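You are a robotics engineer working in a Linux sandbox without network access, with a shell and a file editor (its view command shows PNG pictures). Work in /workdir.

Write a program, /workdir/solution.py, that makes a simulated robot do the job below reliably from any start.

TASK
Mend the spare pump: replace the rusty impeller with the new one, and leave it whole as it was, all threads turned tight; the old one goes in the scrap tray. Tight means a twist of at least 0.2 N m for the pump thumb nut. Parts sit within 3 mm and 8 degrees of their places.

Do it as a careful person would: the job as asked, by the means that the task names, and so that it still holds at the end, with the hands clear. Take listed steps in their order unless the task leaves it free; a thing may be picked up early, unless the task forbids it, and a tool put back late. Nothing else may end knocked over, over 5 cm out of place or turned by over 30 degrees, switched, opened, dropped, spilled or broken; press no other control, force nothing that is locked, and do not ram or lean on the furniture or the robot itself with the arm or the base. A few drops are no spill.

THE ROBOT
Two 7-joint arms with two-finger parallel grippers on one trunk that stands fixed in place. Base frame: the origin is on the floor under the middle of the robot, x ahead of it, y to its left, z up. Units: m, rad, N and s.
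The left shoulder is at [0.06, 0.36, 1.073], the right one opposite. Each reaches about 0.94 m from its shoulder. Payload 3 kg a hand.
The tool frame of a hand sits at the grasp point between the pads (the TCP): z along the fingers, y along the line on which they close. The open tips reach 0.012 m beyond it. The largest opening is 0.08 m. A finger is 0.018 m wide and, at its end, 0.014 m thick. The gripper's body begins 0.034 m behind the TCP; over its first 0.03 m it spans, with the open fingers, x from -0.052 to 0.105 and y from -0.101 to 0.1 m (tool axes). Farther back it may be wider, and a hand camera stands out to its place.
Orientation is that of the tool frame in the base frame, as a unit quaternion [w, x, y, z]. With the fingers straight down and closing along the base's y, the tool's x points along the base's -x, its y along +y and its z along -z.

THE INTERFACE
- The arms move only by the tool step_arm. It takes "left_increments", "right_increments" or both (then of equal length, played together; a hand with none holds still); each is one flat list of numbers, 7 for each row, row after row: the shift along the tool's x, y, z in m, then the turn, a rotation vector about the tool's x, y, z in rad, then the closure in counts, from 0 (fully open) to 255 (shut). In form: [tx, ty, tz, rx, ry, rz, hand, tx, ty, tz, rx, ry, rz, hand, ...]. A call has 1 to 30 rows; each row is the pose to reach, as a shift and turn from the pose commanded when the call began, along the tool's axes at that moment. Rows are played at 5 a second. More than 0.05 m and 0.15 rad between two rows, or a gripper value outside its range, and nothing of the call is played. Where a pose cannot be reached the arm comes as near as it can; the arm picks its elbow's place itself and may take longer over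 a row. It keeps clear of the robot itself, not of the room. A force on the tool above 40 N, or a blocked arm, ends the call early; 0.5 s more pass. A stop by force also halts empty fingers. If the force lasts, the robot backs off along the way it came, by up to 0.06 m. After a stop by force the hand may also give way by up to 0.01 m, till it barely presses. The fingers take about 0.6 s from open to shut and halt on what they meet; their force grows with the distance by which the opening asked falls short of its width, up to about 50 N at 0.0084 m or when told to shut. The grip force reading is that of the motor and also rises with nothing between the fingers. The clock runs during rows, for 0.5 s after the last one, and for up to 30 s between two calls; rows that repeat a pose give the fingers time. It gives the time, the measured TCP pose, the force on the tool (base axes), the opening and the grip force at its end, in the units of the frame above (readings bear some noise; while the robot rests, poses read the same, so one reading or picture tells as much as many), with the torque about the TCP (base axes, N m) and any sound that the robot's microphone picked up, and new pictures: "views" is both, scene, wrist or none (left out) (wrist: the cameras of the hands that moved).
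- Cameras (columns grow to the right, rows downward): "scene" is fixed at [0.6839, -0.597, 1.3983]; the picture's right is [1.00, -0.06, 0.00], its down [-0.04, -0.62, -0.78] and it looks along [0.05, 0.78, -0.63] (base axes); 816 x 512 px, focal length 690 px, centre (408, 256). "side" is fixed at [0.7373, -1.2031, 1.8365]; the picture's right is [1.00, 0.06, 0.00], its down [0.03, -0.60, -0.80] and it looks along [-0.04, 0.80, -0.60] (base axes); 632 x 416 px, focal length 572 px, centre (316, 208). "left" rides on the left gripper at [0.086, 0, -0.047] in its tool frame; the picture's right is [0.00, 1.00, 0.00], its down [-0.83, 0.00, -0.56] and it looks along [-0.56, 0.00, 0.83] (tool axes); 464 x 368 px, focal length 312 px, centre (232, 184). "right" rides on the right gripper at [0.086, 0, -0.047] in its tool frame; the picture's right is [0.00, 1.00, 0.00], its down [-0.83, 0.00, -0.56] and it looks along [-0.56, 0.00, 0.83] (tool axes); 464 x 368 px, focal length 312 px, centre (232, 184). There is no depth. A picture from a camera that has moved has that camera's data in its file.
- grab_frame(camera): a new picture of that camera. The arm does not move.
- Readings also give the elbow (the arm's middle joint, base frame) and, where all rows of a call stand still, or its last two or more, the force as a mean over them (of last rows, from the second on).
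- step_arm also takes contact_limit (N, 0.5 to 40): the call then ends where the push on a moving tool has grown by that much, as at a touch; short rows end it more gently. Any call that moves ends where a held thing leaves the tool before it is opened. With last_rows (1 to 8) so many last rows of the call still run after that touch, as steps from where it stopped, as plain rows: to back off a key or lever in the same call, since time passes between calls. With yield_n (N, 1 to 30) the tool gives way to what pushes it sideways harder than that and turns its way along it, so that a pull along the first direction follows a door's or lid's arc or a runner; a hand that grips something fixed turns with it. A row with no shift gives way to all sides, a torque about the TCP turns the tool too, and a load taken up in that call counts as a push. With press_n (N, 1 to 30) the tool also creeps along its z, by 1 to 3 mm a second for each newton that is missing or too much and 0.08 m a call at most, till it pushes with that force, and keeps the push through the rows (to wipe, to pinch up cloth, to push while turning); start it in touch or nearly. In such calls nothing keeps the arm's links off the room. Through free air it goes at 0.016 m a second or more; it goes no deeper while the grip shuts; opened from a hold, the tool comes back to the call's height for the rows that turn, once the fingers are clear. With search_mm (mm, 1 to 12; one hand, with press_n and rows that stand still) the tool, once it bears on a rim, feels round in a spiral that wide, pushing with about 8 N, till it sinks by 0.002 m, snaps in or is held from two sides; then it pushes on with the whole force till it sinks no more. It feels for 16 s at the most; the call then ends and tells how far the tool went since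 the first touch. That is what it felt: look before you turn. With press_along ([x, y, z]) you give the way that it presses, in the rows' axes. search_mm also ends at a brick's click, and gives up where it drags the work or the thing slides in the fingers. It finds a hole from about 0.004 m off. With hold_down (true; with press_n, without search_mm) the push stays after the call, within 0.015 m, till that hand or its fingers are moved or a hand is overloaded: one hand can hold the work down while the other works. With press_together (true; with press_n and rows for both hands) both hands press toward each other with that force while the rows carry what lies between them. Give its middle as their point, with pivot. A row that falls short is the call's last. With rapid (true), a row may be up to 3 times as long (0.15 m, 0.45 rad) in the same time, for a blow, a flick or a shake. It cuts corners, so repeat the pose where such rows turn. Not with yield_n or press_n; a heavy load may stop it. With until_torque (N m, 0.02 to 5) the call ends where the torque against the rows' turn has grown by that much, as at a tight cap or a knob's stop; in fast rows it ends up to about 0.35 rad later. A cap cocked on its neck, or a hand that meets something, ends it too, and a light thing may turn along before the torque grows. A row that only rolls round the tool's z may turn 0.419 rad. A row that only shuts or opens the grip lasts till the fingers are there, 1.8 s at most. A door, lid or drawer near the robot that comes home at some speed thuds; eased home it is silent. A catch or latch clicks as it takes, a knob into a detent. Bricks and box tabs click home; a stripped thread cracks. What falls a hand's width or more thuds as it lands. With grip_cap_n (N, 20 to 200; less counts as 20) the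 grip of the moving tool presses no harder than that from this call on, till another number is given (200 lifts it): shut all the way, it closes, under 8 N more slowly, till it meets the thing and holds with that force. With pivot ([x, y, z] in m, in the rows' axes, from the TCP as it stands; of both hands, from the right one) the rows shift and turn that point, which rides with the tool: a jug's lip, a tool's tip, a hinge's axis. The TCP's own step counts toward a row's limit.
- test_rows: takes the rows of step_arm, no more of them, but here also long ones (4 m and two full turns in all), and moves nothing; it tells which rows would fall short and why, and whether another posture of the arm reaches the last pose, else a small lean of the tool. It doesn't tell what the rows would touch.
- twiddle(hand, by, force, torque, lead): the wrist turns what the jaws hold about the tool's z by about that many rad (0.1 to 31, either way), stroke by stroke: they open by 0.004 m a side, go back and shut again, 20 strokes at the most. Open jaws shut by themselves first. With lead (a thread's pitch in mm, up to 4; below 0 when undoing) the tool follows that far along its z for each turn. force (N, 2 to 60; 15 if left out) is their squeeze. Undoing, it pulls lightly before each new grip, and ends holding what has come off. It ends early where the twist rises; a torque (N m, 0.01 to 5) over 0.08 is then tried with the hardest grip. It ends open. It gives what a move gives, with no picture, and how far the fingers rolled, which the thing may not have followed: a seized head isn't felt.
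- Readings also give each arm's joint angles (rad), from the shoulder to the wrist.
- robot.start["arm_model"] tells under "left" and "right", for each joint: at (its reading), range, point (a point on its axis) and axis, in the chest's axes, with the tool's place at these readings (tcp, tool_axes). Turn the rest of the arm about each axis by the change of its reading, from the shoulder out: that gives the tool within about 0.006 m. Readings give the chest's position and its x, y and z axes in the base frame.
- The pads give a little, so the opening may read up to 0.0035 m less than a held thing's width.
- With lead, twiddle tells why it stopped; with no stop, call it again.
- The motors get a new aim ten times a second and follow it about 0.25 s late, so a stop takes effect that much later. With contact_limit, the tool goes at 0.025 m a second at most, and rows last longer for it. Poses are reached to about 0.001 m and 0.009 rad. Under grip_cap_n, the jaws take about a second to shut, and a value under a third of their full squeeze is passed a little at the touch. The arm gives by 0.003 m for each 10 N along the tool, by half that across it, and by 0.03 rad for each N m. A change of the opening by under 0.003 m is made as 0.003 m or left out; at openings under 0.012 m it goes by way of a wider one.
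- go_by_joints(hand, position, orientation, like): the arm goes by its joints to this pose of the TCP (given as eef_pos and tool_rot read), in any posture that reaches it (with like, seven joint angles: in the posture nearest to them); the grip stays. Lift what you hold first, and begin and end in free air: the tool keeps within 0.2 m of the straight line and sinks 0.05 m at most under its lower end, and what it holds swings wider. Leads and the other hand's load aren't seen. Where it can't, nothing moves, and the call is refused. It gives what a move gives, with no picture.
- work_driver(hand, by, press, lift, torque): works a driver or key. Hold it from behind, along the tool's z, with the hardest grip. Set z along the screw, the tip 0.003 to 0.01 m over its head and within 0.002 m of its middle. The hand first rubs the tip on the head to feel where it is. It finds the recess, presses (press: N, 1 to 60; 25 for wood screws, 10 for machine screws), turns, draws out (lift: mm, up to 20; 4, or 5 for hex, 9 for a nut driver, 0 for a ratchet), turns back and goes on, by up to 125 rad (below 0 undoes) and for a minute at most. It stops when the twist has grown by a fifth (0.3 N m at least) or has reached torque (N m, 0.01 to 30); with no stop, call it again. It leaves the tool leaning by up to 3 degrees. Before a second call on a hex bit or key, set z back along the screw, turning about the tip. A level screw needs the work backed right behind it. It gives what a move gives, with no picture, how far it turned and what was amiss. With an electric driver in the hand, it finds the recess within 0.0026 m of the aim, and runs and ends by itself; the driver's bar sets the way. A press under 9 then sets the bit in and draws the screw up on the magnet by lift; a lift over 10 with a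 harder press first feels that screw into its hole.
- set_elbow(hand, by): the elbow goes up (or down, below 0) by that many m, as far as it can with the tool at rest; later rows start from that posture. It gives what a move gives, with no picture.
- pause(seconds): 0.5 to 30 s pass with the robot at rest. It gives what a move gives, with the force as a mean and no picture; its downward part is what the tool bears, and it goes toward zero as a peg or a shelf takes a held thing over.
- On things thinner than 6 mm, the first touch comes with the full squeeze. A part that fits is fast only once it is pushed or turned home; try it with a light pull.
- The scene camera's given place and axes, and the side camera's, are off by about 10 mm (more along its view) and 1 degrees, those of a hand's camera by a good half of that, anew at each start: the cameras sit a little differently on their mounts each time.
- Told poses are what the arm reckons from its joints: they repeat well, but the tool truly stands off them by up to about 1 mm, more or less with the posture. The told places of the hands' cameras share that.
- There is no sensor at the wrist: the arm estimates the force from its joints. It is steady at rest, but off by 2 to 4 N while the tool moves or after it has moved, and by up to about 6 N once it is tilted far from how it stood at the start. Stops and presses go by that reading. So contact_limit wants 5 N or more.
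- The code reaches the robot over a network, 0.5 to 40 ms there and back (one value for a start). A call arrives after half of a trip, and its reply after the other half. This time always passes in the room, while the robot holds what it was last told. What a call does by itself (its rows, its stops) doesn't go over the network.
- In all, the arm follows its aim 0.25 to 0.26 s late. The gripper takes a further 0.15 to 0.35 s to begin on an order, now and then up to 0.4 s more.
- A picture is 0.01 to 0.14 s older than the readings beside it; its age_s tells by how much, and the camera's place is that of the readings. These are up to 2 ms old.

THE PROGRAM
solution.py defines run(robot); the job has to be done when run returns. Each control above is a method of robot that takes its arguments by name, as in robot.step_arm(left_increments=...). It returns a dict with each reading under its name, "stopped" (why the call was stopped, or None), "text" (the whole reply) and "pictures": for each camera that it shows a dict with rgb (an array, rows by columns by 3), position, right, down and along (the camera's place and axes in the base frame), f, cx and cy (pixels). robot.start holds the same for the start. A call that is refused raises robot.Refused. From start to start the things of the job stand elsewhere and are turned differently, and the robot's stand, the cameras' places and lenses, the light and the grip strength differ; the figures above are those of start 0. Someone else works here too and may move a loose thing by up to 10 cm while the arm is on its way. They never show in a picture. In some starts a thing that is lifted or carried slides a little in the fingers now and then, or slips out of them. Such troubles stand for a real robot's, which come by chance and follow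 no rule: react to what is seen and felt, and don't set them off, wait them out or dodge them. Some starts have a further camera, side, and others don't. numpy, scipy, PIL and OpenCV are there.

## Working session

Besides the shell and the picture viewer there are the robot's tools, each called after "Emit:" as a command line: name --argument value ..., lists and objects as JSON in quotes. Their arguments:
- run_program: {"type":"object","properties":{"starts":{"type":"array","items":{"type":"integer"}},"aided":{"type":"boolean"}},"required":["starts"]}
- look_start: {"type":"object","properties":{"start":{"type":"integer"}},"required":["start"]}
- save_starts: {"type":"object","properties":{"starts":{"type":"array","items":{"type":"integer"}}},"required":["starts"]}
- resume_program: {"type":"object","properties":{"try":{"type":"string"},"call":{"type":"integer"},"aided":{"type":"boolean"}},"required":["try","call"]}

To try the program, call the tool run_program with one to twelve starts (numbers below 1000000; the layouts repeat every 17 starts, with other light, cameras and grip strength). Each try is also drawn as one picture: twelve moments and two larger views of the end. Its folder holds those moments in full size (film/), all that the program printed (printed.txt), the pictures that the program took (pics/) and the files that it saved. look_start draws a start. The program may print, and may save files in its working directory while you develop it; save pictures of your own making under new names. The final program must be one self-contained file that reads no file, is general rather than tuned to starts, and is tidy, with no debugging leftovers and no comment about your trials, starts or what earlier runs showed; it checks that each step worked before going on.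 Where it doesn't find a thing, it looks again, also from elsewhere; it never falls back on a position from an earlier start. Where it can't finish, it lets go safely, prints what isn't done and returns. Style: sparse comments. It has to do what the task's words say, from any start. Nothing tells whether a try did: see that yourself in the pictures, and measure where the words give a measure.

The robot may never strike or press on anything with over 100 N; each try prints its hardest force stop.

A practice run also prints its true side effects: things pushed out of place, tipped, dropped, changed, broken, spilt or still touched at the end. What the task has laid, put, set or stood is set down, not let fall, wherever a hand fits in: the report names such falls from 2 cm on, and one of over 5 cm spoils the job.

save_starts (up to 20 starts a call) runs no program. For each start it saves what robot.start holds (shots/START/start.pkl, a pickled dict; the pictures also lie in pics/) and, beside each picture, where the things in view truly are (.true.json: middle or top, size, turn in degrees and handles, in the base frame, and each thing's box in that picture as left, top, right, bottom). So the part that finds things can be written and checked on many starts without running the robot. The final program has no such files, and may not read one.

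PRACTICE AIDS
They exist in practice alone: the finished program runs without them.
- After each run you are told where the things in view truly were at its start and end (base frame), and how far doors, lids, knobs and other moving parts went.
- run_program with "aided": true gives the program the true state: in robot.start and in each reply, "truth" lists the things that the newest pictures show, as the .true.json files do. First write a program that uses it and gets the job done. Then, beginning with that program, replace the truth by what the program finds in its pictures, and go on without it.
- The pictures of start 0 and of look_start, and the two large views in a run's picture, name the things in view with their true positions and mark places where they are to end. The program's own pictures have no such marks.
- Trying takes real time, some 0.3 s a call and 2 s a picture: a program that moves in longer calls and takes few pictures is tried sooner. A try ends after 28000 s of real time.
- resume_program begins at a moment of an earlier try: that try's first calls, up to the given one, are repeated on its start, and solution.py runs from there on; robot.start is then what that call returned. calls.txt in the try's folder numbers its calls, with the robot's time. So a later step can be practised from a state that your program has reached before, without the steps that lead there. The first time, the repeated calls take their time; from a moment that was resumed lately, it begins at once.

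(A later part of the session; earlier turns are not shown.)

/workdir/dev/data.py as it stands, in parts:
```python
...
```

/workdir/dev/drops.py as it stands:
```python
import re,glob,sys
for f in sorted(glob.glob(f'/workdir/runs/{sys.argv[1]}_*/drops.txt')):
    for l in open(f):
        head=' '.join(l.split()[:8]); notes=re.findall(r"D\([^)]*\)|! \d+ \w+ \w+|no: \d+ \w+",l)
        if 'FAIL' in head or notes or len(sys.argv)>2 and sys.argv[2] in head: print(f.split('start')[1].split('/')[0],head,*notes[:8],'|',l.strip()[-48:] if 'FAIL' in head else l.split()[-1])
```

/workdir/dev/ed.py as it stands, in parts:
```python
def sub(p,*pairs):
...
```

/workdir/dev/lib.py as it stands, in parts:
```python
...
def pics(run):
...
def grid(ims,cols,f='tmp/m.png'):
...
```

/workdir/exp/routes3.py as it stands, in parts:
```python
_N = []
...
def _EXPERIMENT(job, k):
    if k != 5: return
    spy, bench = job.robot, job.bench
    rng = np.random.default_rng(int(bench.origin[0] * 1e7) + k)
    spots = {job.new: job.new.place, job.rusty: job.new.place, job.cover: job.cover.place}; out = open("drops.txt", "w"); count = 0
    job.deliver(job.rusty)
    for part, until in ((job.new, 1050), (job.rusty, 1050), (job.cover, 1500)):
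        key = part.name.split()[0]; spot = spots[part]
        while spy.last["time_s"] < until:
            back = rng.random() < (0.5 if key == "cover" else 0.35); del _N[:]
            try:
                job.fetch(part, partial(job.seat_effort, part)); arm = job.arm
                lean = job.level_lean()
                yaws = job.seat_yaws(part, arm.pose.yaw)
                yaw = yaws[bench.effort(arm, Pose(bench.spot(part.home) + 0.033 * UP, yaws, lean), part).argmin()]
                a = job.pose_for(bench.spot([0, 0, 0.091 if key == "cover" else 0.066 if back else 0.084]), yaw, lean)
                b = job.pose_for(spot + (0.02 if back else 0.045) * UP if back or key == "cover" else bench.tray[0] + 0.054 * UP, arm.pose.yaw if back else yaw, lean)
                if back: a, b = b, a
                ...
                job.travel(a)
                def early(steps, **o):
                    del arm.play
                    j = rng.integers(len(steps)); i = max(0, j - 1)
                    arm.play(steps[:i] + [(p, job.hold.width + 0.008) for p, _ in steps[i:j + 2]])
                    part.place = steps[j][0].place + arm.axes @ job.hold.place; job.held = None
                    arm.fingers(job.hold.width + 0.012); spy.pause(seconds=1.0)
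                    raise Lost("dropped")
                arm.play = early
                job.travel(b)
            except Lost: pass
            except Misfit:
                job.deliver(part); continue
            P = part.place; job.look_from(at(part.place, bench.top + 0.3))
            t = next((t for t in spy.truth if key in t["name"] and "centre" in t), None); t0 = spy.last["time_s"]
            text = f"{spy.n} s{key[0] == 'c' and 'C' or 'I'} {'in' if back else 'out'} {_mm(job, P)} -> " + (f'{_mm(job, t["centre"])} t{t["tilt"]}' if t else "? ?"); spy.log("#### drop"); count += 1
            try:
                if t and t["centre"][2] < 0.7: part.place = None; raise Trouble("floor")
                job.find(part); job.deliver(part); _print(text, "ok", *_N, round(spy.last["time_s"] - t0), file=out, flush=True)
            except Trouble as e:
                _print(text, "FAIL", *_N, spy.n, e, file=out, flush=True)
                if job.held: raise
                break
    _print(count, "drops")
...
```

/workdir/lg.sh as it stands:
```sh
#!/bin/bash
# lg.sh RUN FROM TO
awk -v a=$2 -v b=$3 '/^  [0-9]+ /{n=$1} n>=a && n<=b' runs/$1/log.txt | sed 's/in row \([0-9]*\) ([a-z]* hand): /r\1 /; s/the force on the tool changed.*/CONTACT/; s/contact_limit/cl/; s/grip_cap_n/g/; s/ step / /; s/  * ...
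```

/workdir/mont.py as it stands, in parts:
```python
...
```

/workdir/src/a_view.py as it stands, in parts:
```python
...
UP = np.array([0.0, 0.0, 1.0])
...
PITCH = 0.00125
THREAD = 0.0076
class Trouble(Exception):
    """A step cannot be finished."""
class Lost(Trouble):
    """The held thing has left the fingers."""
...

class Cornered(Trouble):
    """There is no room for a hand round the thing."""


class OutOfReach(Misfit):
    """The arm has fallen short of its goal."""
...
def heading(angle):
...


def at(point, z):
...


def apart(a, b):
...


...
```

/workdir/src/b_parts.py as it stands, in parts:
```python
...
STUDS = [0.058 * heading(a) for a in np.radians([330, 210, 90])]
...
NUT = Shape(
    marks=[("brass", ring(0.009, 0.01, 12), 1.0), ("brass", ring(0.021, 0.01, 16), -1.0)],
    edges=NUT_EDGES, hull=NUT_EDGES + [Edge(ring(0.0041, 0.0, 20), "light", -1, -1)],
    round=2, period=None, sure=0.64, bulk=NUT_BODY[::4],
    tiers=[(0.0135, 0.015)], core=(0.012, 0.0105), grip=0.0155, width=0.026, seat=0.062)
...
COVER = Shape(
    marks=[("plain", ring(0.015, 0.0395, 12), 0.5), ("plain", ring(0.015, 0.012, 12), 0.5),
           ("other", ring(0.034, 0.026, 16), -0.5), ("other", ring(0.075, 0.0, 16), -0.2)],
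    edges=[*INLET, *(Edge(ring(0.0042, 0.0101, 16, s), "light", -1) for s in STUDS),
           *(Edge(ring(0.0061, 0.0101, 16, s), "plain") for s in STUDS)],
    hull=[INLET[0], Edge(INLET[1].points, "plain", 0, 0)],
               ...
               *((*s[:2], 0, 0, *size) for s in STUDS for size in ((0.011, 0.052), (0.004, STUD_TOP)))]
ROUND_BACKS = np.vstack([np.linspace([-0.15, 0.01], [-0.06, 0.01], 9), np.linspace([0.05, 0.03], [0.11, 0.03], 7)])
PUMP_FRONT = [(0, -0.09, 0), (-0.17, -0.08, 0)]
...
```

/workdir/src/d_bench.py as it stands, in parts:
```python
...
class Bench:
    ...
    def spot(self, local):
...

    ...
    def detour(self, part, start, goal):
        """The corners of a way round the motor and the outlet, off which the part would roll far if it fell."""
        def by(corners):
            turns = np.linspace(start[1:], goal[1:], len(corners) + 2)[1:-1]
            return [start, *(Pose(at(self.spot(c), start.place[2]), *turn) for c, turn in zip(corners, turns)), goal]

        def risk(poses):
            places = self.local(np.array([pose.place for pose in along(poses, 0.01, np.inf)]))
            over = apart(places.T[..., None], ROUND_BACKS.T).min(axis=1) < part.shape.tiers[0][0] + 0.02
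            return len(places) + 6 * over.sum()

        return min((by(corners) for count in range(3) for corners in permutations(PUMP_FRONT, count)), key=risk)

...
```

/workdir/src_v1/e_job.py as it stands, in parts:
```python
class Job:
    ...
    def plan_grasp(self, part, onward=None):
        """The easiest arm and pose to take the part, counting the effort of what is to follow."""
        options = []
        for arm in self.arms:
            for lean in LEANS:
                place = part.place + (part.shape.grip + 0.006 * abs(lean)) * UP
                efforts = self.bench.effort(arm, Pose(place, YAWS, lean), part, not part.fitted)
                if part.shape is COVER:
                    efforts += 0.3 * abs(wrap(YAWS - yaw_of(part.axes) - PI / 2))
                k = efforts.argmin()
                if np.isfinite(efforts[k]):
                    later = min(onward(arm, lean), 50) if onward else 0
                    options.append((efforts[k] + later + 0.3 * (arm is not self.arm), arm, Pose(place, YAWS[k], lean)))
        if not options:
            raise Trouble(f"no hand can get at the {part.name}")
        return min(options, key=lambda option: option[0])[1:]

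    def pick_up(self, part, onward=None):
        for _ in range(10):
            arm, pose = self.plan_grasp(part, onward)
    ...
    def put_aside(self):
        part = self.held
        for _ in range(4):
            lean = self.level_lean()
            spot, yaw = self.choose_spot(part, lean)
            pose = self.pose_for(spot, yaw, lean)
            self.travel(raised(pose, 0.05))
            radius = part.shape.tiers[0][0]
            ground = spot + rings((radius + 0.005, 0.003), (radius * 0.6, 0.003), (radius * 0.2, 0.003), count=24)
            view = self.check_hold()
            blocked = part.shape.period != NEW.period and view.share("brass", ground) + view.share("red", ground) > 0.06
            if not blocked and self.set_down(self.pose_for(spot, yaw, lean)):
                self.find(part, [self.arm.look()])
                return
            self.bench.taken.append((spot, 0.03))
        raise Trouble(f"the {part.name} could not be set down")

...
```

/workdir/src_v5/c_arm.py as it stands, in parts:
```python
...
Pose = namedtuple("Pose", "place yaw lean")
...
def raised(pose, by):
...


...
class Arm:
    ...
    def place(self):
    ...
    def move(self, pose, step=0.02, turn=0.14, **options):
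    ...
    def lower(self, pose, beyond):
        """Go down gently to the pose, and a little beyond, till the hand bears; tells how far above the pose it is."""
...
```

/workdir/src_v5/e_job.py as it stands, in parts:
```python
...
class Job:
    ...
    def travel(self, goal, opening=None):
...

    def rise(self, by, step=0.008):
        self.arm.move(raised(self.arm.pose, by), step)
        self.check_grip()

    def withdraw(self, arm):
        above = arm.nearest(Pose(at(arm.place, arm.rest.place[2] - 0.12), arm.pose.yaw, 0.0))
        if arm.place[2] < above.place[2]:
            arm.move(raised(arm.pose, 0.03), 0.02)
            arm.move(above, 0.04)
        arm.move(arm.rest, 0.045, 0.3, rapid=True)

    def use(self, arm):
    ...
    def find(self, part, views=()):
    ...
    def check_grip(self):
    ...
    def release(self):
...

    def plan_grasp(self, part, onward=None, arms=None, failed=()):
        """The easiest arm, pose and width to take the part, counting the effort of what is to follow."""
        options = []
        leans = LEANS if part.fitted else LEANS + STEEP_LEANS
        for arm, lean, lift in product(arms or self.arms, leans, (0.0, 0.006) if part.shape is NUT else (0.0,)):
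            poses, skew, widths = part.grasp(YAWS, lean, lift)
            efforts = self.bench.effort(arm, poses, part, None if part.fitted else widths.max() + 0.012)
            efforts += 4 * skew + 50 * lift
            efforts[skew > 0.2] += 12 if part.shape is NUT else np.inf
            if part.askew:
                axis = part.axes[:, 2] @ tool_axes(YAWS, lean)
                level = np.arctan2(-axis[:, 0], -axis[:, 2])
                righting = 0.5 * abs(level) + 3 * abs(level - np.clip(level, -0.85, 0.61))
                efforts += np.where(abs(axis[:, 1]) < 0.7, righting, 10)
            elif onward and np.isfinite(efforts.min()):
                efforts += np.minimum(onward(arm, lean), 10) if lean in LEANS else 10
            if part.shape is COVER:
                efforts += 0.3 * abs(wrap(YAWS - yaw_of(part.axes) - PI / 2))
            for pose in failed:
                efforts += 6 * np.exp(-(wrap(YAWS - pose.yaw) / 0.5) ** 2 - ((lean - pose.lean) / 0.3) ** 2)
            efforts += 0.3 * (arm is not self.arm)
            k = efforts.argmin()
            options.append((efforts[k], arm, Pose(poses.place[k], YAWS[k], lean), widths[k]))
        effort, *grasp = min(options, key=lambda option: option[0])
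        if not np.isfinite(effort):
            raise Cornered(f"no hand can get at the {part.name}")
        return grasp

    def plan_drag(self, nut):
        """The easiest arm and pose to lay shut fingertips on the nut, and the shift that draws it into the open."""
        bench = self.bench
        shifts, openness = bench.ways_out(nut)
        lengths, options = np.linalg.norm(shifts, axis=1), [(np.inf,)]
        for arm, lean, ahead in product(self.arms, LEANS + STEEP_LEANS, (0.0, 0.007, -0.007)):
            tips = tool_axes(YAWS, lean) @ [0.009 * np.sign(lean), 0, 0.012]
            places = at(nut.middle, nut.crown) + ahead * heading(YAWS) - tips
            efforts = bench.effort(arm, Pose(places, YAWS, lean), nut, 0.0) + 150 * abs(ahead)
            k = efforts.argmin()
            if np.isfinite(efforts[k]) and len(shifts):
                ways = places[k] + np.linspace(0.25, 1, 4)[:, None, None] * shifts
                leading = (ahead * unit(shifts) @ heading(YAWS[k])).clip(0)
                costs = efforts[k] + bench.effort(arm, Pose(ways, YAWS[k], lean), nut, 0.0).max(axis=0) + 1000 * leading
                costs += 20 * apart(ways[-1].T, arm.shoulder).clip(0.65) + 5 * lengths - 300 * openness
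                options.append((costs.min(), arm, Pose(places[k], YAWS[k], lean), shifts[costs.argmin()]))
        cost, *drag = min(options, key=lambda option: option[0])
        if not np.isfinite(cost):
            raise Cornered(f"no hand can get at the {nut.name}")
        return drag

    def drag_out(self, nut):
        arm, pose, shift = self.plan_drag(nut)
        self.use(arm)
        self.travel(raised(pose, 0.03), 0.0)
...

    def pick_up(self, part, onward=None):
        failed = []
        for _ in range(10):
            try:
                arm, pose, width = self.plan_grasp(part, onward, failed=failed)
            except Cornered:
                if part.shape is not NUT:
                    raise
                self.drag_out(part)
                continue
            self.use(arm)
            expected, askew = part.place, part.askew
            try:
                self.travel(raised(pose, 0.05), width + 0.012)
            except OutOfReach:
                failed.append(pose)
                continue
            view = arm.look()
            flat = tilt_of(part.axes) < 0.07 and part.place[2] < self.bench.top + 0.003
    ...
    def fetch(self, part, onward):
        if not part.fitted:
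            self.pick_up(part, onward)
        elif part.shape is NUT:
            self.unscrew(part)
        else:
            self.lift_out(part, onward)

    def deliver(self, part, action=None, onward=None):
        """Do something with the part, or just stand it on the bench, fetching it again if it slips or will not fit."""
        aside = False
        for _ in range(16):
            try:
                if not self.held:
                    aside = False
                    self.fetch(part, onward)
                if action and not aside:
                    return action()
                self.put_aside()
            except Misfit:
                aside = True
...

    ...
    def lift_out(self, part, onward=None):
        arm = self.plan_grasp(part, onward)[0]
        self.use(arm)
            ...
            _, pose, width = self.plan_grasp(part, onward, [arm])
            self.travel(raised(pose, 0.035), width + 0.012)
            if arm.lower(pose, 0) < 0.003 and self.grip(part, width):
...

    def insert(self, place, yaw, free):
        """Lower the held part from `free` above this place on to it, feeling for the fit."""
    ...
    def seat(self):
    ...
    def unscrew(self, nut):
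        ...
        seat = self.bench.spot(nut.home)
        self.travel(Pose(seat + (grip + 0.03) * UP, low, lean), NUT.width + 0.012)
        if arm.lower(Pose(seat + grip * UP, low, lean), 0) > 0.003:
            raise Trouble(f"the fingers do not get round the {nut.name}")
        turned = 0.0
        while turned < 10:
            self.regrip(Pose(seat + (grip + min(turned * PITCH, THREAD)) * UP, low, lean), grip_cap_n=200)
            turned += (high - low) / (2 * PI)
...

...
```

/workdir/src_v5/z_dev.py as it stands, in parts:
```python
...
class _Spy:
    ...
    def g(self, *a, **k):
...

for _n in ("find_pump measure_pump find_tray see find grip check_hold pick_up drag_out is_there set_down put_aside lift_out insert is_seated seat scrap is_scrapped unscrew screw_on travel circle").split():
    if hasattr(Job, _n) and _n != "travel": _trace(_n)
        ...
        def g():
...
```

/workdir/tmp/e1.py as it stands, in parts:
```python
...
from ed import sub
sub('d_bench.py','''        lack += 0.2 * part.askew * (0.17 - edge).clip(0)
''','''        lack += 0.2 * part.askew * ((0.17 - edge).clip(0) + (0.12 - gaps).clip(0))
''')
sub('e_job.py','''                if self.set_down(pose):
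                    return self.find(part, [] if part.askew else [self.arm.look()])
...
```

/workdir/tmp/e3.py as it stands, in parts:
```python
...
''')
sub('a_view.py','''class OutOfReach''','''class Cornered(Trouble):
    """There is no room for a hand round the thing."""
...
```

```bash
cd /workdir && cat > tmp/e2.py <<'EOF'
import sys; sys.path.insert(0,'dev')
from ed import sub
sub('b_parts.py',('ROUND_BACKS = ','PUMP_FRONT'),'''BUMPS = np.vstack([np.linspace([-0.15, 0.01, 0], [-0.06, 0.01, 0]), np.linspace([0.05, 0.03, 0], [0.11, 0.03, 0]),
                   STUDS])
''')
sub('d_bench.py','ROUND_BACKS','BUMPS','round the motor and the outlet, off','round the motor, outlet and studs, off')
sub('e_job.py',('    def rise(','    def withdraw'),'''    def rise(self, by, step=0.008):
        arm, part, start = self.arm, self.held, self.arm.pose
        arm.move(raised(start, by), step)
        self.check_grip()
        if part and arm.place[2] < start.place[2] + by - 0.007:
            arm.lower(start, 0)
            self.release()
            raise Lost(f"the {part.name} is caught")

''',
'''    def pick_up(self, part, onward=None):
        failed = []
        for _ in range(10):
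            try:
                arm, pose, width = self.plan_grasp(part, onward, failed=failed)
            except Cornered:
                if part.shape is not NUT:
                    raise
                self.drag_out(part)
                continue
''','''    def make_room(self, part):
        """Move a loose part that keeps the hands from this one, or else draw this one into the open."""
        for other in self.bench.parts:
            if other is not part and not (other.fitted or other.askew) and self.is_in_the_way(other, part):
                self.bench.taken.append((at(part.middle, self.bench.top), 0.1))
                return self.deliver(other)
        if part.shape is not NUT:
            raise Cornered(f"no hand can get at the {part.name}")
        self.drag_out(part)

    def is_in_the_way(self, other, part):
        if not self.plan_grasp(other):
            return False
        place, other.place = other.place, None
        grasp, other.place = self.plan_grasp(part), place
        return bool(grasp)

    def is_on_stud(self, nut):
        """Whether the nut sits on a stud, which then counts as its own."""
        for other in self.nuts:
            on_it = apart(nut.place, self.bench.spot(other.home)) < 0.004 and nut.foot > self.bench.top + COVER.seat
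            if on_it and not nut.askew and (other is nut or not other.fitted):
                nut.home, other.home = other.home, nut.home
                return True
        return False

    def pick_up(self, part, onward=None):
        failed = []
        for _ in range(10):
            if part.shape is NUT and self.is_on_stud(part):
                return self.unscrew(part)
            grasp = self.plan_grasp(part, onward, failed=failed)
            if not grasp:
                self.make_room(part)
                continue
            arm, pose, width = grasp
''',
'''        effort, *grasp = min(options, key=lambda option: option[0])
        if not np.isfinite(effort):
            raise Cornered(f"no hand can get at the {part.name}")
        return grasp
''','''        effort, *grasp = min(options, key=lambda option: option[0])
        return grasp if np.isfinite(effort) else None
''',
'''        cost, *drag = min(options, key=lambda option: option[0])
        if not np.isfinite(cost):
            raise Cornered(f"no hand can get at the {nut.name}")
        return drag

    def drag_out(self, nut):
        arm, pose, shift = self.plan_drag(nut)
''','''        return min(options, key=lambda option: option[0])[1:]

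    def drag_out(self, nut, arm, pose, shift):
''',
'''        if part.shape is not NUT:
            raise Cornered(f"no hand can get at the {part.name}")
        self.drag_out(part)
''','''        drag = part.shape is NUT and self.plan_drag(part)
        if not drag:
            raise Trouble(f"no hand can get at the {part.name}")
        self.drag_out(part, *drag)
''',
'''                return self.deliver(other)
''','''                self.deliver(other)
                return self.find(part)
''',
('        if not part.fitted:\n            self.pick_up','    def deliver'),'''        if part.fitted and part.shape is not NUT:
            self.lift_out(part, onward)
        else:
            self.pick_up(part, onward)

''',
('        arm = self.plan_grasp(part, onward)[0]','            self.travel(raised(pose, 0.035)'),'''        for _ in range(4):
            grasp = self.plan_grasp(part, onward)
            if not grasp:
                break
            arm, pose, width = grasp
            if arm is not self.arm:
                self.use(arm)
                continue
''',
'def plan_grasp(self, part, onward=None, arms=None, failed=())','def plan_grasp(self, part, onward=None, failed=())',
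'product(arms or self.arms, leans','product(self.arms, leans',
'''        self.travel(Pose(seat + (grip + 0.03) * UP, low, lean), NUT.width + 0.012)
        if arm.lower(Pose(seat + grip * UP, low, lean), 0) > 0.003:
            raise Trouble(f"the fingers do not get round the {nut.name}")
        turned = 0.0
        while turned < 10:
''','''        turned = np.clip(nut.foot - seat[2], 0, THREAD) / PITCH
        self.travel(Pose(seat + (grip + 0.03) * UP, low, lean), NUT.width + 0.012)
        if arm.lower(Pose(seat + (grip + turned * PITCH) * UP, low, lean), 0) > 0.003:
            raise Trouble(f"the fingers do not get round the {nut.name}")
        while turned < 10:
''')
sub('a_view.py','''class Cornered(Trouble):
    """There is no room for a hand round the thing."""


''','')
EOF
python3 tmp/e2.py; grep -n "Cornered" src/*; sed -n '/def lift_out/,/def insert/p' src/e_job.py; sed -i 's/pick_up drag_out/pick_up make_room drag_out/' src/z_dev.py
```

```text
    def lift_out(self, part, onward=None):
        for _ in range(4):
            grasp = self.plan_grasp(part, onward)
            if not grasp:
                break
            arm, pose, width = grasp
            if arm is not self.arm:
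                self.use(arm)
                continue
            self.travel(raised(pose, 0.035), width + 0.012)
            if arm.lower(pose, 0) < 0.003 and self.grip(part, width):
                return self.rise(STUD_TOP - part.shape.seat + 0.005, 0.004)
            self.rise(0.05, 0.015)
        raise Trouble(f"the {part.name} could not be gripped")

    def insert(self, place, yaw, free):
```

```bash
cd /workdir && python3 - <<'EOF'
import sys; sys.path.insert(0,'dev')
from ed import sub
sub('e_job.py','''            if other is not part and not (other.fitted or other.askew) and self.is_in_the_way(other, part):
''','''            if other not in (part, self.rusty) and self.is_in_the_way(other, part):
''','''        if not self.plan_grasp(other):
''','''        if other.fitted or not self.plan_grasp(other):
''')
s=open('exp/routes3.py').read()
s=s.replace("((job.new, 1050), (job.rusty, 1050), (job.cover, 1500))","((job.cover, 1150), (job.new, 1500))")
s=s.replace('''back = rng.random() < (0.5 if key == "cover" else 0.35); del _N[:]''','''back = rng.random() < 0.6; del _N[:]; gate = key == "cover" and rng.choice([210, 210, 330, 240])''')
s=s.replace('''                    del arm.play
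                    j = rng.integers(len(steps)); i = max(0, j - 1)
''','''                    del arm.play; vars(bench).pop("detour", 0)
                    i = j = rng.choice([i for i, (p, _) in enumerate(steps) if 0.008 < apart(p.place, bench.origin) < 0.095] or [0])
''')
s=s.replace('''                arm.play = early
''','''                arm.play = early
                if gate: bench.detour = lambda held, s, g: [s, Pose(at(bench.spot(0.095 * heading(np.radians(gate))), s.place[2]), (s.yaw + g.yaw) / 2, lean), g]
''')
s=s.replace("s{key[0] == 'c' and 'C' or 'I'}","s{gate}")
open('exp/routes4.py','w').write(s)
EOF
python3 build.py exp=exp/routes4.py; (python3 dev/mock.py 0 > tmp/m0.txt & python3 dev/mock.py 1 > tmp/m1.txt; wait); sort -n tmp/m0.txt tmp/m1.txt | grep -c .; grep -h "UNREACH\|FAIL" tmp/m[01].txt
```

```text
1771 lines
19
```

Emit:
run_program --starts '[0,3,5,6,7,10,12,13,15,16]' --aided true

```text
start 0: the program ran to its end; ended at 1515 s after 961 calls; force stops 0; side effects: sp cover on the floor; picture: runs/036_start0/film.png
truly, at the start (base frame, m): new impeller middle [0.777, -0.11, 0.758], turned -174.0 degrees; clear pump cover middle [0.74, 0.047, 0.812], turned -45.0 degrees; pump thumb nut middle [0.773, 0.08, 0.809], turned -45.0 degrees; pump thumb nut middle [0.676, 0.054, 0.809], turned -45.0 degrees; pump thumb nut middle [0.747, -0.017, 0.809], turned -45.0 degrees; rusty impeller middle [0.732, 0.039, 0.791], turned -45.0 degrees; scrap top [0.566, 0.24, 0.744], turned -45.0 degrees; scrap tray middle [0.566, 0.24, 0.755], turned -45.0 degrees
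truly, at the end (base frame, m): new impeller middle [0.654, -0.074, 0.758], turned 85.0 degrees; clear pump cover middle [0.336, -1.326, 0.024], turned -144.0 degrees; pump thumb nut middle [0.767, 0.158, 0.748], turned 94.0 degrees; pump thumb nut middle [0.525, 0.062, 0.748], turned 122.0 degrees; pump thumb nut middle [0.588, 0.025, 0.748], turned 113.0 degrees; rusty impeller middle [0.47, 0.103, 0.758], turned -45.0 degrees; scrap top [0.566, 0.24, 0.744], turned -45.0 degrees
19 drops

start 3: the program ran to its end; ended at 1405 s after 868 calls; force stops 0; side effects: sp nut on the floor; picture: runs/036_start3/film.png
truly, at the start (base frame, m): new impeller middle [0.726, -0.285, 0.758], turned 115.0 degrees; clear pump cover middle [0.704, -0.13, 0.812], turned -45.0 degrees; pump thumb nut middle [0.738, -0.097, 0.809], turned -45.0 degrees; pump thumb nut middle [0.64, -0.123, 0.809], turned -45.0 degrees; pump thumb nut middle [0.712, -0.194, 0.809], turned -45.0 degrees; rusty impeller middle [0.697, -0.138, 0.791], turned -45.0 degrees; scrap top [0.53, 0.064, 0.744], turned -45.0 degrees; scrap tray middle [0.53, 0.064, 0.755], turned -45.0 degrees; leaflet middle [0.881, -0.027, 0.873], turned -48.0 degrees
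truly, at the end (base frame, m): new impeller middle [0.652, -0.226, 0.758], turned 86.0 degrees; clear pump cover middle [0.821, -0.37, 0.76], turned 85.0 degrees; pump thumb nut middle [0.349, -0.557, 0.014], turned -128.0 degrees; pump thumb nut middle [0.506, -0.145, 0.748], turned 137.0 degrees; pump thumb nut middle [0.824, -0.265, 0.748], turned 94.0 degrees; rusty impeller middle [0.58, -0.192, 0.758], turned -28.0 degrees; scrap top [0.53, 0.064, 0.744], turned -45.0 degrees
16 drops

start 5: the program ran to its end; ended at 1612 s after 1002 calls; force stops 0; side effects: sp cover on the floor; picture: runs/036_start5/film.png
truly, at the start (base frame, m): new impeller middle [0.674, -0.25, 0.758], turned 63.0 degrees; clear pump cover middle [0.656, -0.09, 0.812], turned -90.0 degrees; pump thumb nut middle [0.703, -0.09, 0.809], turned -90.0 degrees; pump thumb nut middle [0.616, -0.04, 0.809], turned -90.0 degrees; pump thumb nut middle [0.616, -0.14, 0.809], turned -90.0 degrees; rusty impeller middle [0.645, -0.09, 0.791], turned -90.0 degrees; scrap top [0.67, 0.17, 0.744], turned -90.0 degrees; scrap tray middle [0.67, 0.17, 0.755], turned -90.0 degrees; leaflet middle [0.846, -0.018, 0.873], turned -88.0 degrees; steel top platen middle [0.56, -0.56, 0.77], turned -90.0 degrees; blue end cap middle [0.69, -0.545, 0.752], turned -90.0 degrees; clear pressure barrel middle [0.7, -0.65, 0.806], turned -90.0 degrees
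truly, at the end (base frame, m): new impeller middle [0.566, -0.38, 0.758], turned 157.0 degrees; clear pump cover middle [0.391, -0.163, 0.02], turned 52.0 degrees; pump thumb nut middle [0.559, -0.218, 0.748], turned -18.0 degrees; pump thumb nut middle [0.516, 0.04, 0.748], turned 77.0 degrees; pump thumb nut middle [0.578, -0.3, 0.748], turned 93.0 degrees; rusty impeller middle [0.503, -0.211, 0.758], turned -89.0 degrees; scrap top [0.67, 0.17, 0.744], turned -90.0 degrees; steel top platen middle [0.56, -0.56, 0.77], turned -90.0 degrees; orange core sleeve middle [0.55, -0.66, 0.792], turned -90.0 degrees
20 drops

start 6: the program ran to its end; ended at 1687 s after 1074 calls; force stops 0; side effects: none; picture: runs/036_start6/film.png
truly, at the start (base frame, m): new impeller middle [0.49, -0.065, 0.758], turned -80.0 degrees; clear pump cover middle [0.669, -0.024, 0.812], turned -45.0 degrees; pump thumb nut middle [0.702, 0.009, 0.809], turned -45.0 degrees; pump thumb nut middle [0.605, -0.017, 0.809], turned -45.0 degrees; pump thumb nut middle [0.676, -0.088, 0.809], turned -45.0 degrees; rusty impeller middle [0.661, -0.032, 0.791], turned -45.0 degrees; scrap top [0.495, 0.17, 0.744], turned -45.0 degrees; scrap tray middle [0.495, 0.17, 0.755], turned -45.0 degrees; leaflet middle [0.802, 0.12, 0.873], turned -47.0 degrees
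truly, at the end (base frame, m): new impeller middle [0.585, -0.111, 0.765], turned 24.0 degrees; clear pump cover middle [0.577, -0.168, 0.76], turned -151.0 degrees; pump thumb nut middle [0.738, -0.152, 0.748], turned 30.0 degrees; pump thumb nut middle [0.429, 0.004, 0.748], turned 98.0 degrees; pump thumb nut middle [0.732, -0.216, 0.748], turned 123.0 degrees; rusty impeller middle [0.803, -0.174, 0.758], turned -82.0 degrees; scrap top [0.495, 0.17, 0.744], turned -45.0 degrees
17 drops

start 7: the program ran to its end; ended at 1530 s after 955 calls; force stops 1, the hardest at 40 N; side effects: none; picture: runs/036_start7/film.png
truly, at the start (base frame, m): new impeller middle [0.794, -0.301, 0.758], turned 132.0 degrees; clear pump cover middle [0.704, -0.13, 0.812], turned -45.0 degrees; pump thumb nut middle [0.738, -0.097, 0.809], turned -45.0 degrees; pump thumb nut middle [0.64, -0.123, 0.809], turned -45.0 degrees; pump thumb nut middle [0.712, -0.194, 0.809], turned -45.0 degrees; rusty impeller middle [0.697, -0.138, 0.791], turned -45.0 degrees; scrap top [0.53, 0.064, 0.744], turned -45.0 degrees; scrap tray middle [0.53, 0.064, 0.755], turned -45.0 degrees
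truly, at the end (base frame, m): new impeller middle [0.564, -0.146, 0.758], turned -70.0 degrees; clear pump cover middle [0.445, -0.081, 0.76], turned -119.0 degrees; pump thumb nut middle [0.746, -0.37, 0.748], turned 117.0 degrees; pump thumb nut middle [0.505, -0.145, 0.748], turned 140.0 degrees; pump thumb nut middle [0.69, -0.328, 0.748], turned 132.0 degrees; rusty impeller middle [0.719, -0.276, 0.758], turned -4.0 degrees; scrap top [0.53, 0.064, 0.744], turned -45.0 degrees
19 drops

start 10: the program ran to its end; ended at 1550 s after 964 calls; force stops 0; side effects: none; picture: runs/036_start10/film.png
truly, at the start (base frame, m): new impeller middle [0.752, -0.222, 0.758], turned 109.0 degrees; clear pump cover middle [0.669, -0.095, 0.812], turned -45.0 degrees; pump thumb nut middle [0.702, -0.062, 0.809], turned -45.0 degrees; pump thumb nut middle [0.605, -0.088, 0.809], turned -45.0 degrees; pump thumb nut middle [0.676, -0.159, 0.809], turned -45.0 degrees; rusty impeller middle [0.661, -0.103, 0.791], turned -45.0 degrees; scrap top [0.495, 0.099, 0.744], turned -45.0 degrees; leaflet middle [0.753, 0.09, 0.873], turned -46.0 degrees; scrap tray middle [0.495, 0.099, 0.755], turned -45.0 degrees
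truly, at the end (base frame, m): new impeller middle [0.832, -0.315, 0.758], turned -164.0 degrees; clear pump cover middle [0.562, -0.187, 0.76], turned -48.0 degrees; pump thumb nut middle [0.675, -0.244, 0.748], turned 10.0 degrees; pump thumb nut middle [0.471, -0.109, 0.748], turned 137.0 degrees; pump thumb nut middle [0.718, -0.3, 0.748], turned 123.0 degrees; rusty impeller middle [0.421, -0.06, 0.758], turned -46.0 degrees; scrap top [0.495, 0.099, 0.744], turned -45.0 degrees
20 drops

start 12: the program ran to its end; ended at 1565 s after 962 calls; force stops 0; side effects: none; picture: runs/036_start12/film.png
truly, at the start (base frame, m): new impeller middle [0.635, -0.277, 0.758], turned -123.0 degrees; clear pump cover middle [0.669, -0.095, 0.812], turned -45.0 degrees; pump thumb nut middle [0.702, -0.062, 0.809], turned -45.0 degrees; pump thumb nut middle [0.605, -0.088, 0.809], turned -45.0 degrees; pump thumb nut middle [0.676, -0.159, 0.809], turned -45.0 degrees; rusty impeller middle [0.661, -0.103, 0.791], turned -45.0 degrees; scrap top [0.495, 0.099, 0.744], turned -45.0 degrees; leaflet middle [0.847, 0.045, 0.873], turned -40.0 degrees; scrap tray middle [0.495, 0.099, 0.755], turned -45.0 degrees
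truly, at the end (base frame, m): new impeller middle [0.71, -0.351, 0.758], turned 49.0 degrees; clear pump cover middle [0.525, -0.172, 0.76], turned -64.0 degrees; pump thumb nut middle [0.797, -0.239, 0.748], turned 87.0 degrees; pump thumb nut middle [0.463, -0.101, 0.748], turned 138.0 degrees; pump thumb nut middle [0.731, -0.287, 0.748], turned 122.0 degrees; rusty impeller middle [0.71, -0.223, 0.758], turned 8.0 degrees; scrap top [0.495, 0.099, 0.744], turned -45.0 degrees
22 drops

start 13: the program ran to its end; ended at 1186 s after 748 calls; force stops 0; side effects: sp impeller on the floor; picture: runs/036_start13/film.png
truly, at the start (base frame, m): new impeller middle [0.809, -0.192, 0.758], turned -71.0 degrees; clear pump cover middle [0.669, -0.024, 0.812], turned -45.0 degrees; pump thumb nut middle [0.702, 0.009, 0.809], turned -45.0 degrees; pump thumb nut middle [0.605, -0.017, 0.809], turned -45.0 degrees; pump thumb nut middle [0.676, -0.088, 0.809], turned -45.0 degrees; rusty impeller middle [0.661, -0.032, 0.791], turned -45.0 degrees; scrap top [0.495, 0.17, 0.744], turned -45.0 degrees; leaflet middle [0.729, 0.217, 0.873], turned -45.0 degrees; scrap tray middle [0.495, 0.17, 0.755], turned -45.0 degrees
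truly, at the end (base frame, m): new impeller middle [0.767, 0.117, 0.019], turned -84.0 degrees; clear pump cover middle [0.496, -0.082, 0.76], turned -63.0 degrees; pump thumb nut middle [0.754, -0.252, 0.748], turned 121.0 degrees; pump thumb nut middle [0.471, -0.039, 0.748], turned 138.0 degrees; pump thumb nut middle [0.704, -0.129, 0.748], turned 86.0 degrees; rusty impeller middle [0.669, -0.195, 0.758], turned -45.0 degrees; scrap top [0.495, 0.17, 0.744], turned -45.0 degrees
12 drops

start 15: the program ran to its end; ended at 1546 s after 998 calls; force stops 0; side effects: sp cover on the floor; picture: runs/036_start15/film.png
truly, at the start (base frame, m): new impeller middle [0.763, -0.331, 0.758], turned 110.0 degrees; clear pump cover middle [0.704, -0.059, 0.812], turned -45.0 degrees; pump thumb nut middle [0.738, -0.026, 0.809], turned -45.0 degrees; pump thumb nut middle [0.64, -0.052, 0.809], turned -45.0 degrees; pump thumb nut middle [0.712, -0.123, 0.809], turned -45.0 degrees; rusty impeller middle [0.697, -0.067, 0.791], turned -45.0 degrees; scrap top [0.53, 0.134, 0.744], turned -45.0 degrees; scrap tray middle [0.53, 0.134, 0.755], turned -45.0 degrees
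truly, at the end (base frame, m): new impeller middle [0.598, -0.124, 0.758], turned -46.0 degrees; clear pump cover middle [0.637, -0.08, 0.02], turned 137.0 degrees; pump thumb nut middle [0.817, -0.258, 0.748], turned 137.0 degrees; pump thumb nut middle [0.504, -0.073, 0.748], turned 138.0 degrees; pump thumb nut middle [0.767, -0.209, 0.748], turned 53.0 degrees; rusty impeller middle [0.703, -0.23, 0.758], turned -45.0 degrees; scrap top [0.53, 0.134, 0.744], turned -45.0 degrees
20 drops

start 16: the program ran to its end; ended at 1543 s after 1022 calls; force stops 0; side effects: none; picture: runs/036_start16/film.png
truly, at the start (base frame, m): new impeller middle [0.813, -0.293, 0.758], turned -20.0 degrees; clear pump cover middle [0.704, -0.06, 0.812], turned -45.0 degrees; pump thumb nut middle [0.738, -0.026, 0.809], turned -45.0 degrees; pump thumb nut middle [0.64, -0.052, 0.809], turned -45.0 degrees; pump thumb nut middle [0.711, -0.123, 0.809], turned -45.0 degrees; rusty impeller middle [0.696, -0.067, 0.791], turned -45.0 degrees; scrap top [0.53, 0.134, 0.744], turned -45.0 degrees; scrap tray middle [0.53, 0.134, 0.755], turned -45.0 degrees
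truly, at the end (base frame, m): new impeller middle [0.64, -0.167, 0.758], turned 76.0 degrees; clear pump cover middle [0.56, -0.177, 0.774], turned 115.0 degrees; pump thumb nut middle [0.726, -0.264, 0.748], turned 127.0 degrees; pump thumb nut middle [0.506, -0.075, 0.748], turned 138.0 degrees; pump thumb nut middle [0.768, -0.211, 0.748], turned 37.0 degrees; rusty impeller middle [0.817, -0.216, 0.758], turned -23.0 degrees; scrap top [0.53, 0.134, 0.744], turned -45.0 degrees
15 drops
```

```bash
cd /workdir; python3 dev/drops.py 036 s | awk '{n[$3 $4]++; if($9=="FAIL")f[$3 $4]++} END{for(k in n)print k,f[k]+0,n[k]}'; python3 dev/drops.py 036 | grep FAIL | cut -c1-200; grep -c "> make_room" runs/036_*/log.txt | grep -v ":0"; grep -c "is caught" runs/036_*/log.txt | grep -v ":0"
```

```text
sFalsein 3 43
s240in 1 15
s240out 1 15
s330in 0 20
sFalseout 0 31
s210out 0 18
s210in 3 32
s330out 0 6
0 243 s210 in -80,-47,92 -> -69,-170,22 t135 FAIL ! 285 make_room Trouble |  at the cover') 285 no hand can get at the cover
13 400 s240 in -39,-68,92 -> -85,-153,20 t180 FAIL ! 564 pick_up Trouble | picked up') 564 the cover could not be picked up
13 747 sFalse in 55,-70,92 -> -31,180,-721 t132 FAIL | in 55,-70,92 -> -31,180,-721 t132 FAIL 747 floor
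15 465 s210 in -33,-19,92 -> -33,-51,-720 t180 FAIL | n -33,-19,92 -> -33,-51,-720 t180 FAIL 465 floor
16 528 s210 in -79,-48,92 -> -23,-149,34 t135 FAIL ! 882 find Trouble | over was not found') 882 the cover was not found
3 759 sFalse in 36,-88,54 -> 31,-94,18 t0 FAIL ! 865 find Trouble | s not found') 865 the new impeller was not found
5 242 s240 out -29,-52,93 -> 73,-254,-720 t180 FAIL | t -29,-52,93 -> 73,-254,-720 t180 FAIL 242 floor
6 758 sFalse in 0,-55,64 -> 2,-110,25 t111 FAIL ! 1071 pick_up Trouble | ked 1071 the new impeller could not be picked up
runs/036_start0/log.txt:1
runs/036_start7/log.txt:1
```

```bash
cd /workdir && ./lg.sh 036_start3 755 800 170 | grep -v " pic \| r n[0-9]* \[" | head -20; echo; ./lg.sh 036_start6 755 830 170 | grep -v " pic \| r n[0-9]* \[" | head -30; grep -h -B2 "limit at 40" runs/036_start7/log.txt | cut -c1-200
```

```text
 757 t1263.4 r paus n1 seconds=1.0 [0.646 -0.2141 0.8327] e [-0.3 -0.3 0.2] y29 l-0.00 F [0.5, -0.9, 0.0] w 0.0304 
#### drop
> find new impeller
= circle 0.33 [0.6603 -0.1926 0.7499] t111 T[-16. -18.4 14.5] y86.0 t0
= circle 0.29 [0.6628 -0.1957 0.7437] t162 T[-15.2 -26.9 31.4] y86.0 t0

 756 t1254.9 r paus n1 seconds=1.0 [0.6355 -0.056 0.8366] e [0.2 1.4 -0.3] y53 l-0.00 F [-0.6, 1.2, -1.0] w 0.0304 
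#### drop
> find new impeller
= circle 0.44 [0.5773 -0.0958 0.7718] t110 T[0.3 -0.1 -0.5] y24.0 t111
> pick_up new impeller
= is_there True [(0.57, [0.2, -0.0, -0.1])]
 770 t1273.6 r n12 cl=6 [0.5787 -0.0963 0.7839] e [0.9 0. 9.] y105 l-0.30 F [-1.6, 0.5, 1.8] w 0.08 r11 CONTACT
 771 t1274.6 r n3 cl=6 [0.5781 -0.0971 0.7826] e [0.3 -0.8 7.7] y105 l-0.30 F [-1.3, 1.2, 1.3] w 0.0797 r2 CONTACT
 772 t1275.7 r n3 cl=6 [0.5782 -0.0967 0.7825] e [0.4 -0.4 7.6] y105 l-0.30 F [-1.1, 0.7, 0.7] w 0.0797 r3 CONTACT
> find new impeller
= circle 0.4 [0.5771 -0.0959 0.7719] t110 T[0.3 -0. -0.6] y24.0 t111
= circle 0.21 [0.5819 -0.11 0.7608] t172 T[5.1 -2.3 22.] y24.0 t111
= circle 0.48 [0.5774 -0.0956 0.7708] t109 T[0.2 -0.1 0.1] y24.0 t111
= is_there True [(0.55, [0.0, -0.5, -0.0])]
 803 t1318.7 r n12 cl=6 [0.5783 -0.096 0.7842] e [0.4 0.2 10.3] y105 l-0.30 F [-0.6, 1.5, 1.4] w 0.08 r11 CONTACT
 804 t1319.7 r n4 cl=6 [0.5784 -0.0958 0.7841] e [0.5 0.4 10.2] y105 l-0.30 F [-1.0, 0.4, 2.6] w 0.0797 r3 CONTACT
> find new impeller
= circle 0.41 [0.577 -0.096 0.7717] t110 T[0.4 0.1 -0.6] y24.0 t111
= circle 0.51 [0.5771 -0.0958 0.7712] t110 T[0.4 -0.1 0.1] y24.0 t111
= is_there True [(0.41, [0.5, -0.4, 0.5])]
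 825 t1348.5 r n12 cl=6 [0.5789 -0.0985 0.7818] e [0.2 -0. 7.5] y128 l0.32 F [-0.9, 1.9, 1.5] w 0.08 r11 CONTACT
 826 t1349.5 r n3 cl=6 [0.579 -0.0985 0.7819] e [0.3 -0. 7.6] y128 l0.32 F [-1.4, 2.2, 1.4] w 0.08 r2 CONTACT
> find new impeller
  524 t878.2 r step n4 [ 0.875 -0.399  0.788] e [-0.4 -0.1  1.4] y-22 l0.16 F [0.3, 0.6, -2.1] w 0.0355  T[ -0.4  -0.3 -33. ] y-178.0 t0  
  525 t883.5 r step n23 [ 0.5973 -0.2368  0.8195] e [-0.1 -0.6  2.1] y-22 l0.16 F [1.3, 0.2, -1.3] w 0.0355  T[ -0.7  -0.5 -33.5] y-178.0 t0  
  526 t886.4 r step n10 [ 0.7203 -0.2242  0.8666] e [-0.2 -0.1  1.2] y47 l0.16 F [1.5, -1.5, -0.8] w 0.0437  T[  17.4    2.  -101.6] y-137.0 t63  in row 10 (right hand): the force on the tool passed i
```

```bash
cd /workdir && cat > tmp/v.py <<'EOF'
import sys; sys.path.insert(0,'dev')
from lib import *
ims=[]
for run,a,b in (('036_start3',760,768),('036_start6',759,767)):
    P=pics(run); ims+=[cv2.imread(P[n]['file']) for n in P if a<=n<=b][:4]
grid(ims,4)
EOF
python3 tmp/v.py; grep -n "= circle\|= see\|#### \|^! \|> put_aside" runs/036_start3/log.txt | tail -32 | cut -c1-120
```

```text
869:= see cover True [ 0.4478 -0.0596  0.7391] y61.7 t0 T[0.6 0.6 0.9] y62.0 t0 [(0.8, [-0.2, 0.1, -0.1])]
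882:#### drop
892:= circle 0.86 [ 0.7666 -0.3204  0.7576] t24 T[ 1.3 -0.2  5.1] y56.0 t22
902:! pick_up Misfit('the cover has to be stood in the open first')
903:> put_aside cover
915:= see cover True [ 0.8087 -0.3787  0.7392] y177.3 t0 T[0.3 0.9 0.8] y57.0 t0 [(0.75, [-0.3, 0.2, -0.2])]
919:= see cover True [ 0.8088 -0.379   0.7391] y177.3 t0 T[0.2 1.2 0.9] y57.0 t0 [(0.84, [-0.0, -0.3, -0.2])]
933:#### drop
943:= circle 0.8 [ 0.6842 -0.1459  0.8047] t18 T[ 0.8 -0.2 -0.7] y-175.0 t16
953:! pick_up Misfit('the cover has to be stood in the open first')
954:> put_aside cover
966:= see cover True [ 0.8304 -0.3714  0.739 ] y64.2 t0 T[0.8 0.1 1. ] y-176.0 t0 [(0.76, [-0.3, 0.2, -0.2])]
970:= see cover True [ 0.8306 -0.3716  0.7391] y64.2 t0 T[0.6 0.3 0.9] y-176.0 t0 [(0.72, [-0.3, 0.2, -0.2])]
984:#### drop
994:= circle 0.82 [ 0.7108 -0.1938  0.7886] t18 T[ 0.7 -0.3  1.3] y84.0 t17
1004:! pick_up Misfit('the cover has to be stood in the open first')
1005:> put_aside cover
1017:= see cover True [ 0.8308 -0.3713  0.7391] y-35.2 t0 T[0.8 0.4 0.9] y85.0 t0 [(0.79, [-0.1, 0.2, -0.1])]
1021:= see new impeller True [ 0.727  -0.2863  0.7394] y-6.0 t0 T[0.  0.3 0.6] y114.0 t0 [(0.68, [0.4, 0.1, 0.1])]
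1035:#### drop
1045:= circle 0.64 [ 0.6295 -0.1954  0.7513] t11 T[ 0.2  0.6 -0. ] y95.0 t10
1055:! pick_up Misfit('the new impeller has to be stood in the open first')
1056:> put_aside new impeller
1068:= see new impeller True [ 0.4982 -0.0666  0.7397] y-25.2 t0 T[-0.2  0.6  0.3] y94.0 t0 [(0.6, [0.0, -0.0, 0.3])]
1072:= see new impeller True [ 0.4985 -0.0662  0.7396] y-26.0 t0 T[-0.5  0.2  0.4] y94.0 t0 [(0.71, [0.7, 0.2, -0.0])]
1086:#### drop
1096:= circle 0.33 [ 0.6603 -0.1926  0.7499] t111 T[-16.  -18.4  14.5] y86.0 t0
1105:= circle 0.29 [ 0.6628 -0.1957  0.7437] t162 T[-15.2 -26.9  31.4] y86.0 t0
1133:= circle 0.24 [ 0.7735 -0.1857  0.7789] t121 T[-123.   -55.7  -11.6] y86.0 t0
1156:= circle 0.31 [ 0.6354 -0.2017  0.7786] t98 T[  5.5 -10.4 -18.1] y86.0 t0
1165:= circle 0.28 [ 0.6444 -0.255   0.7419] t133 T[ 7.5 15.8 28.3] y86.0 t0
1199:! find Trouble('the new impeller was not found')
```

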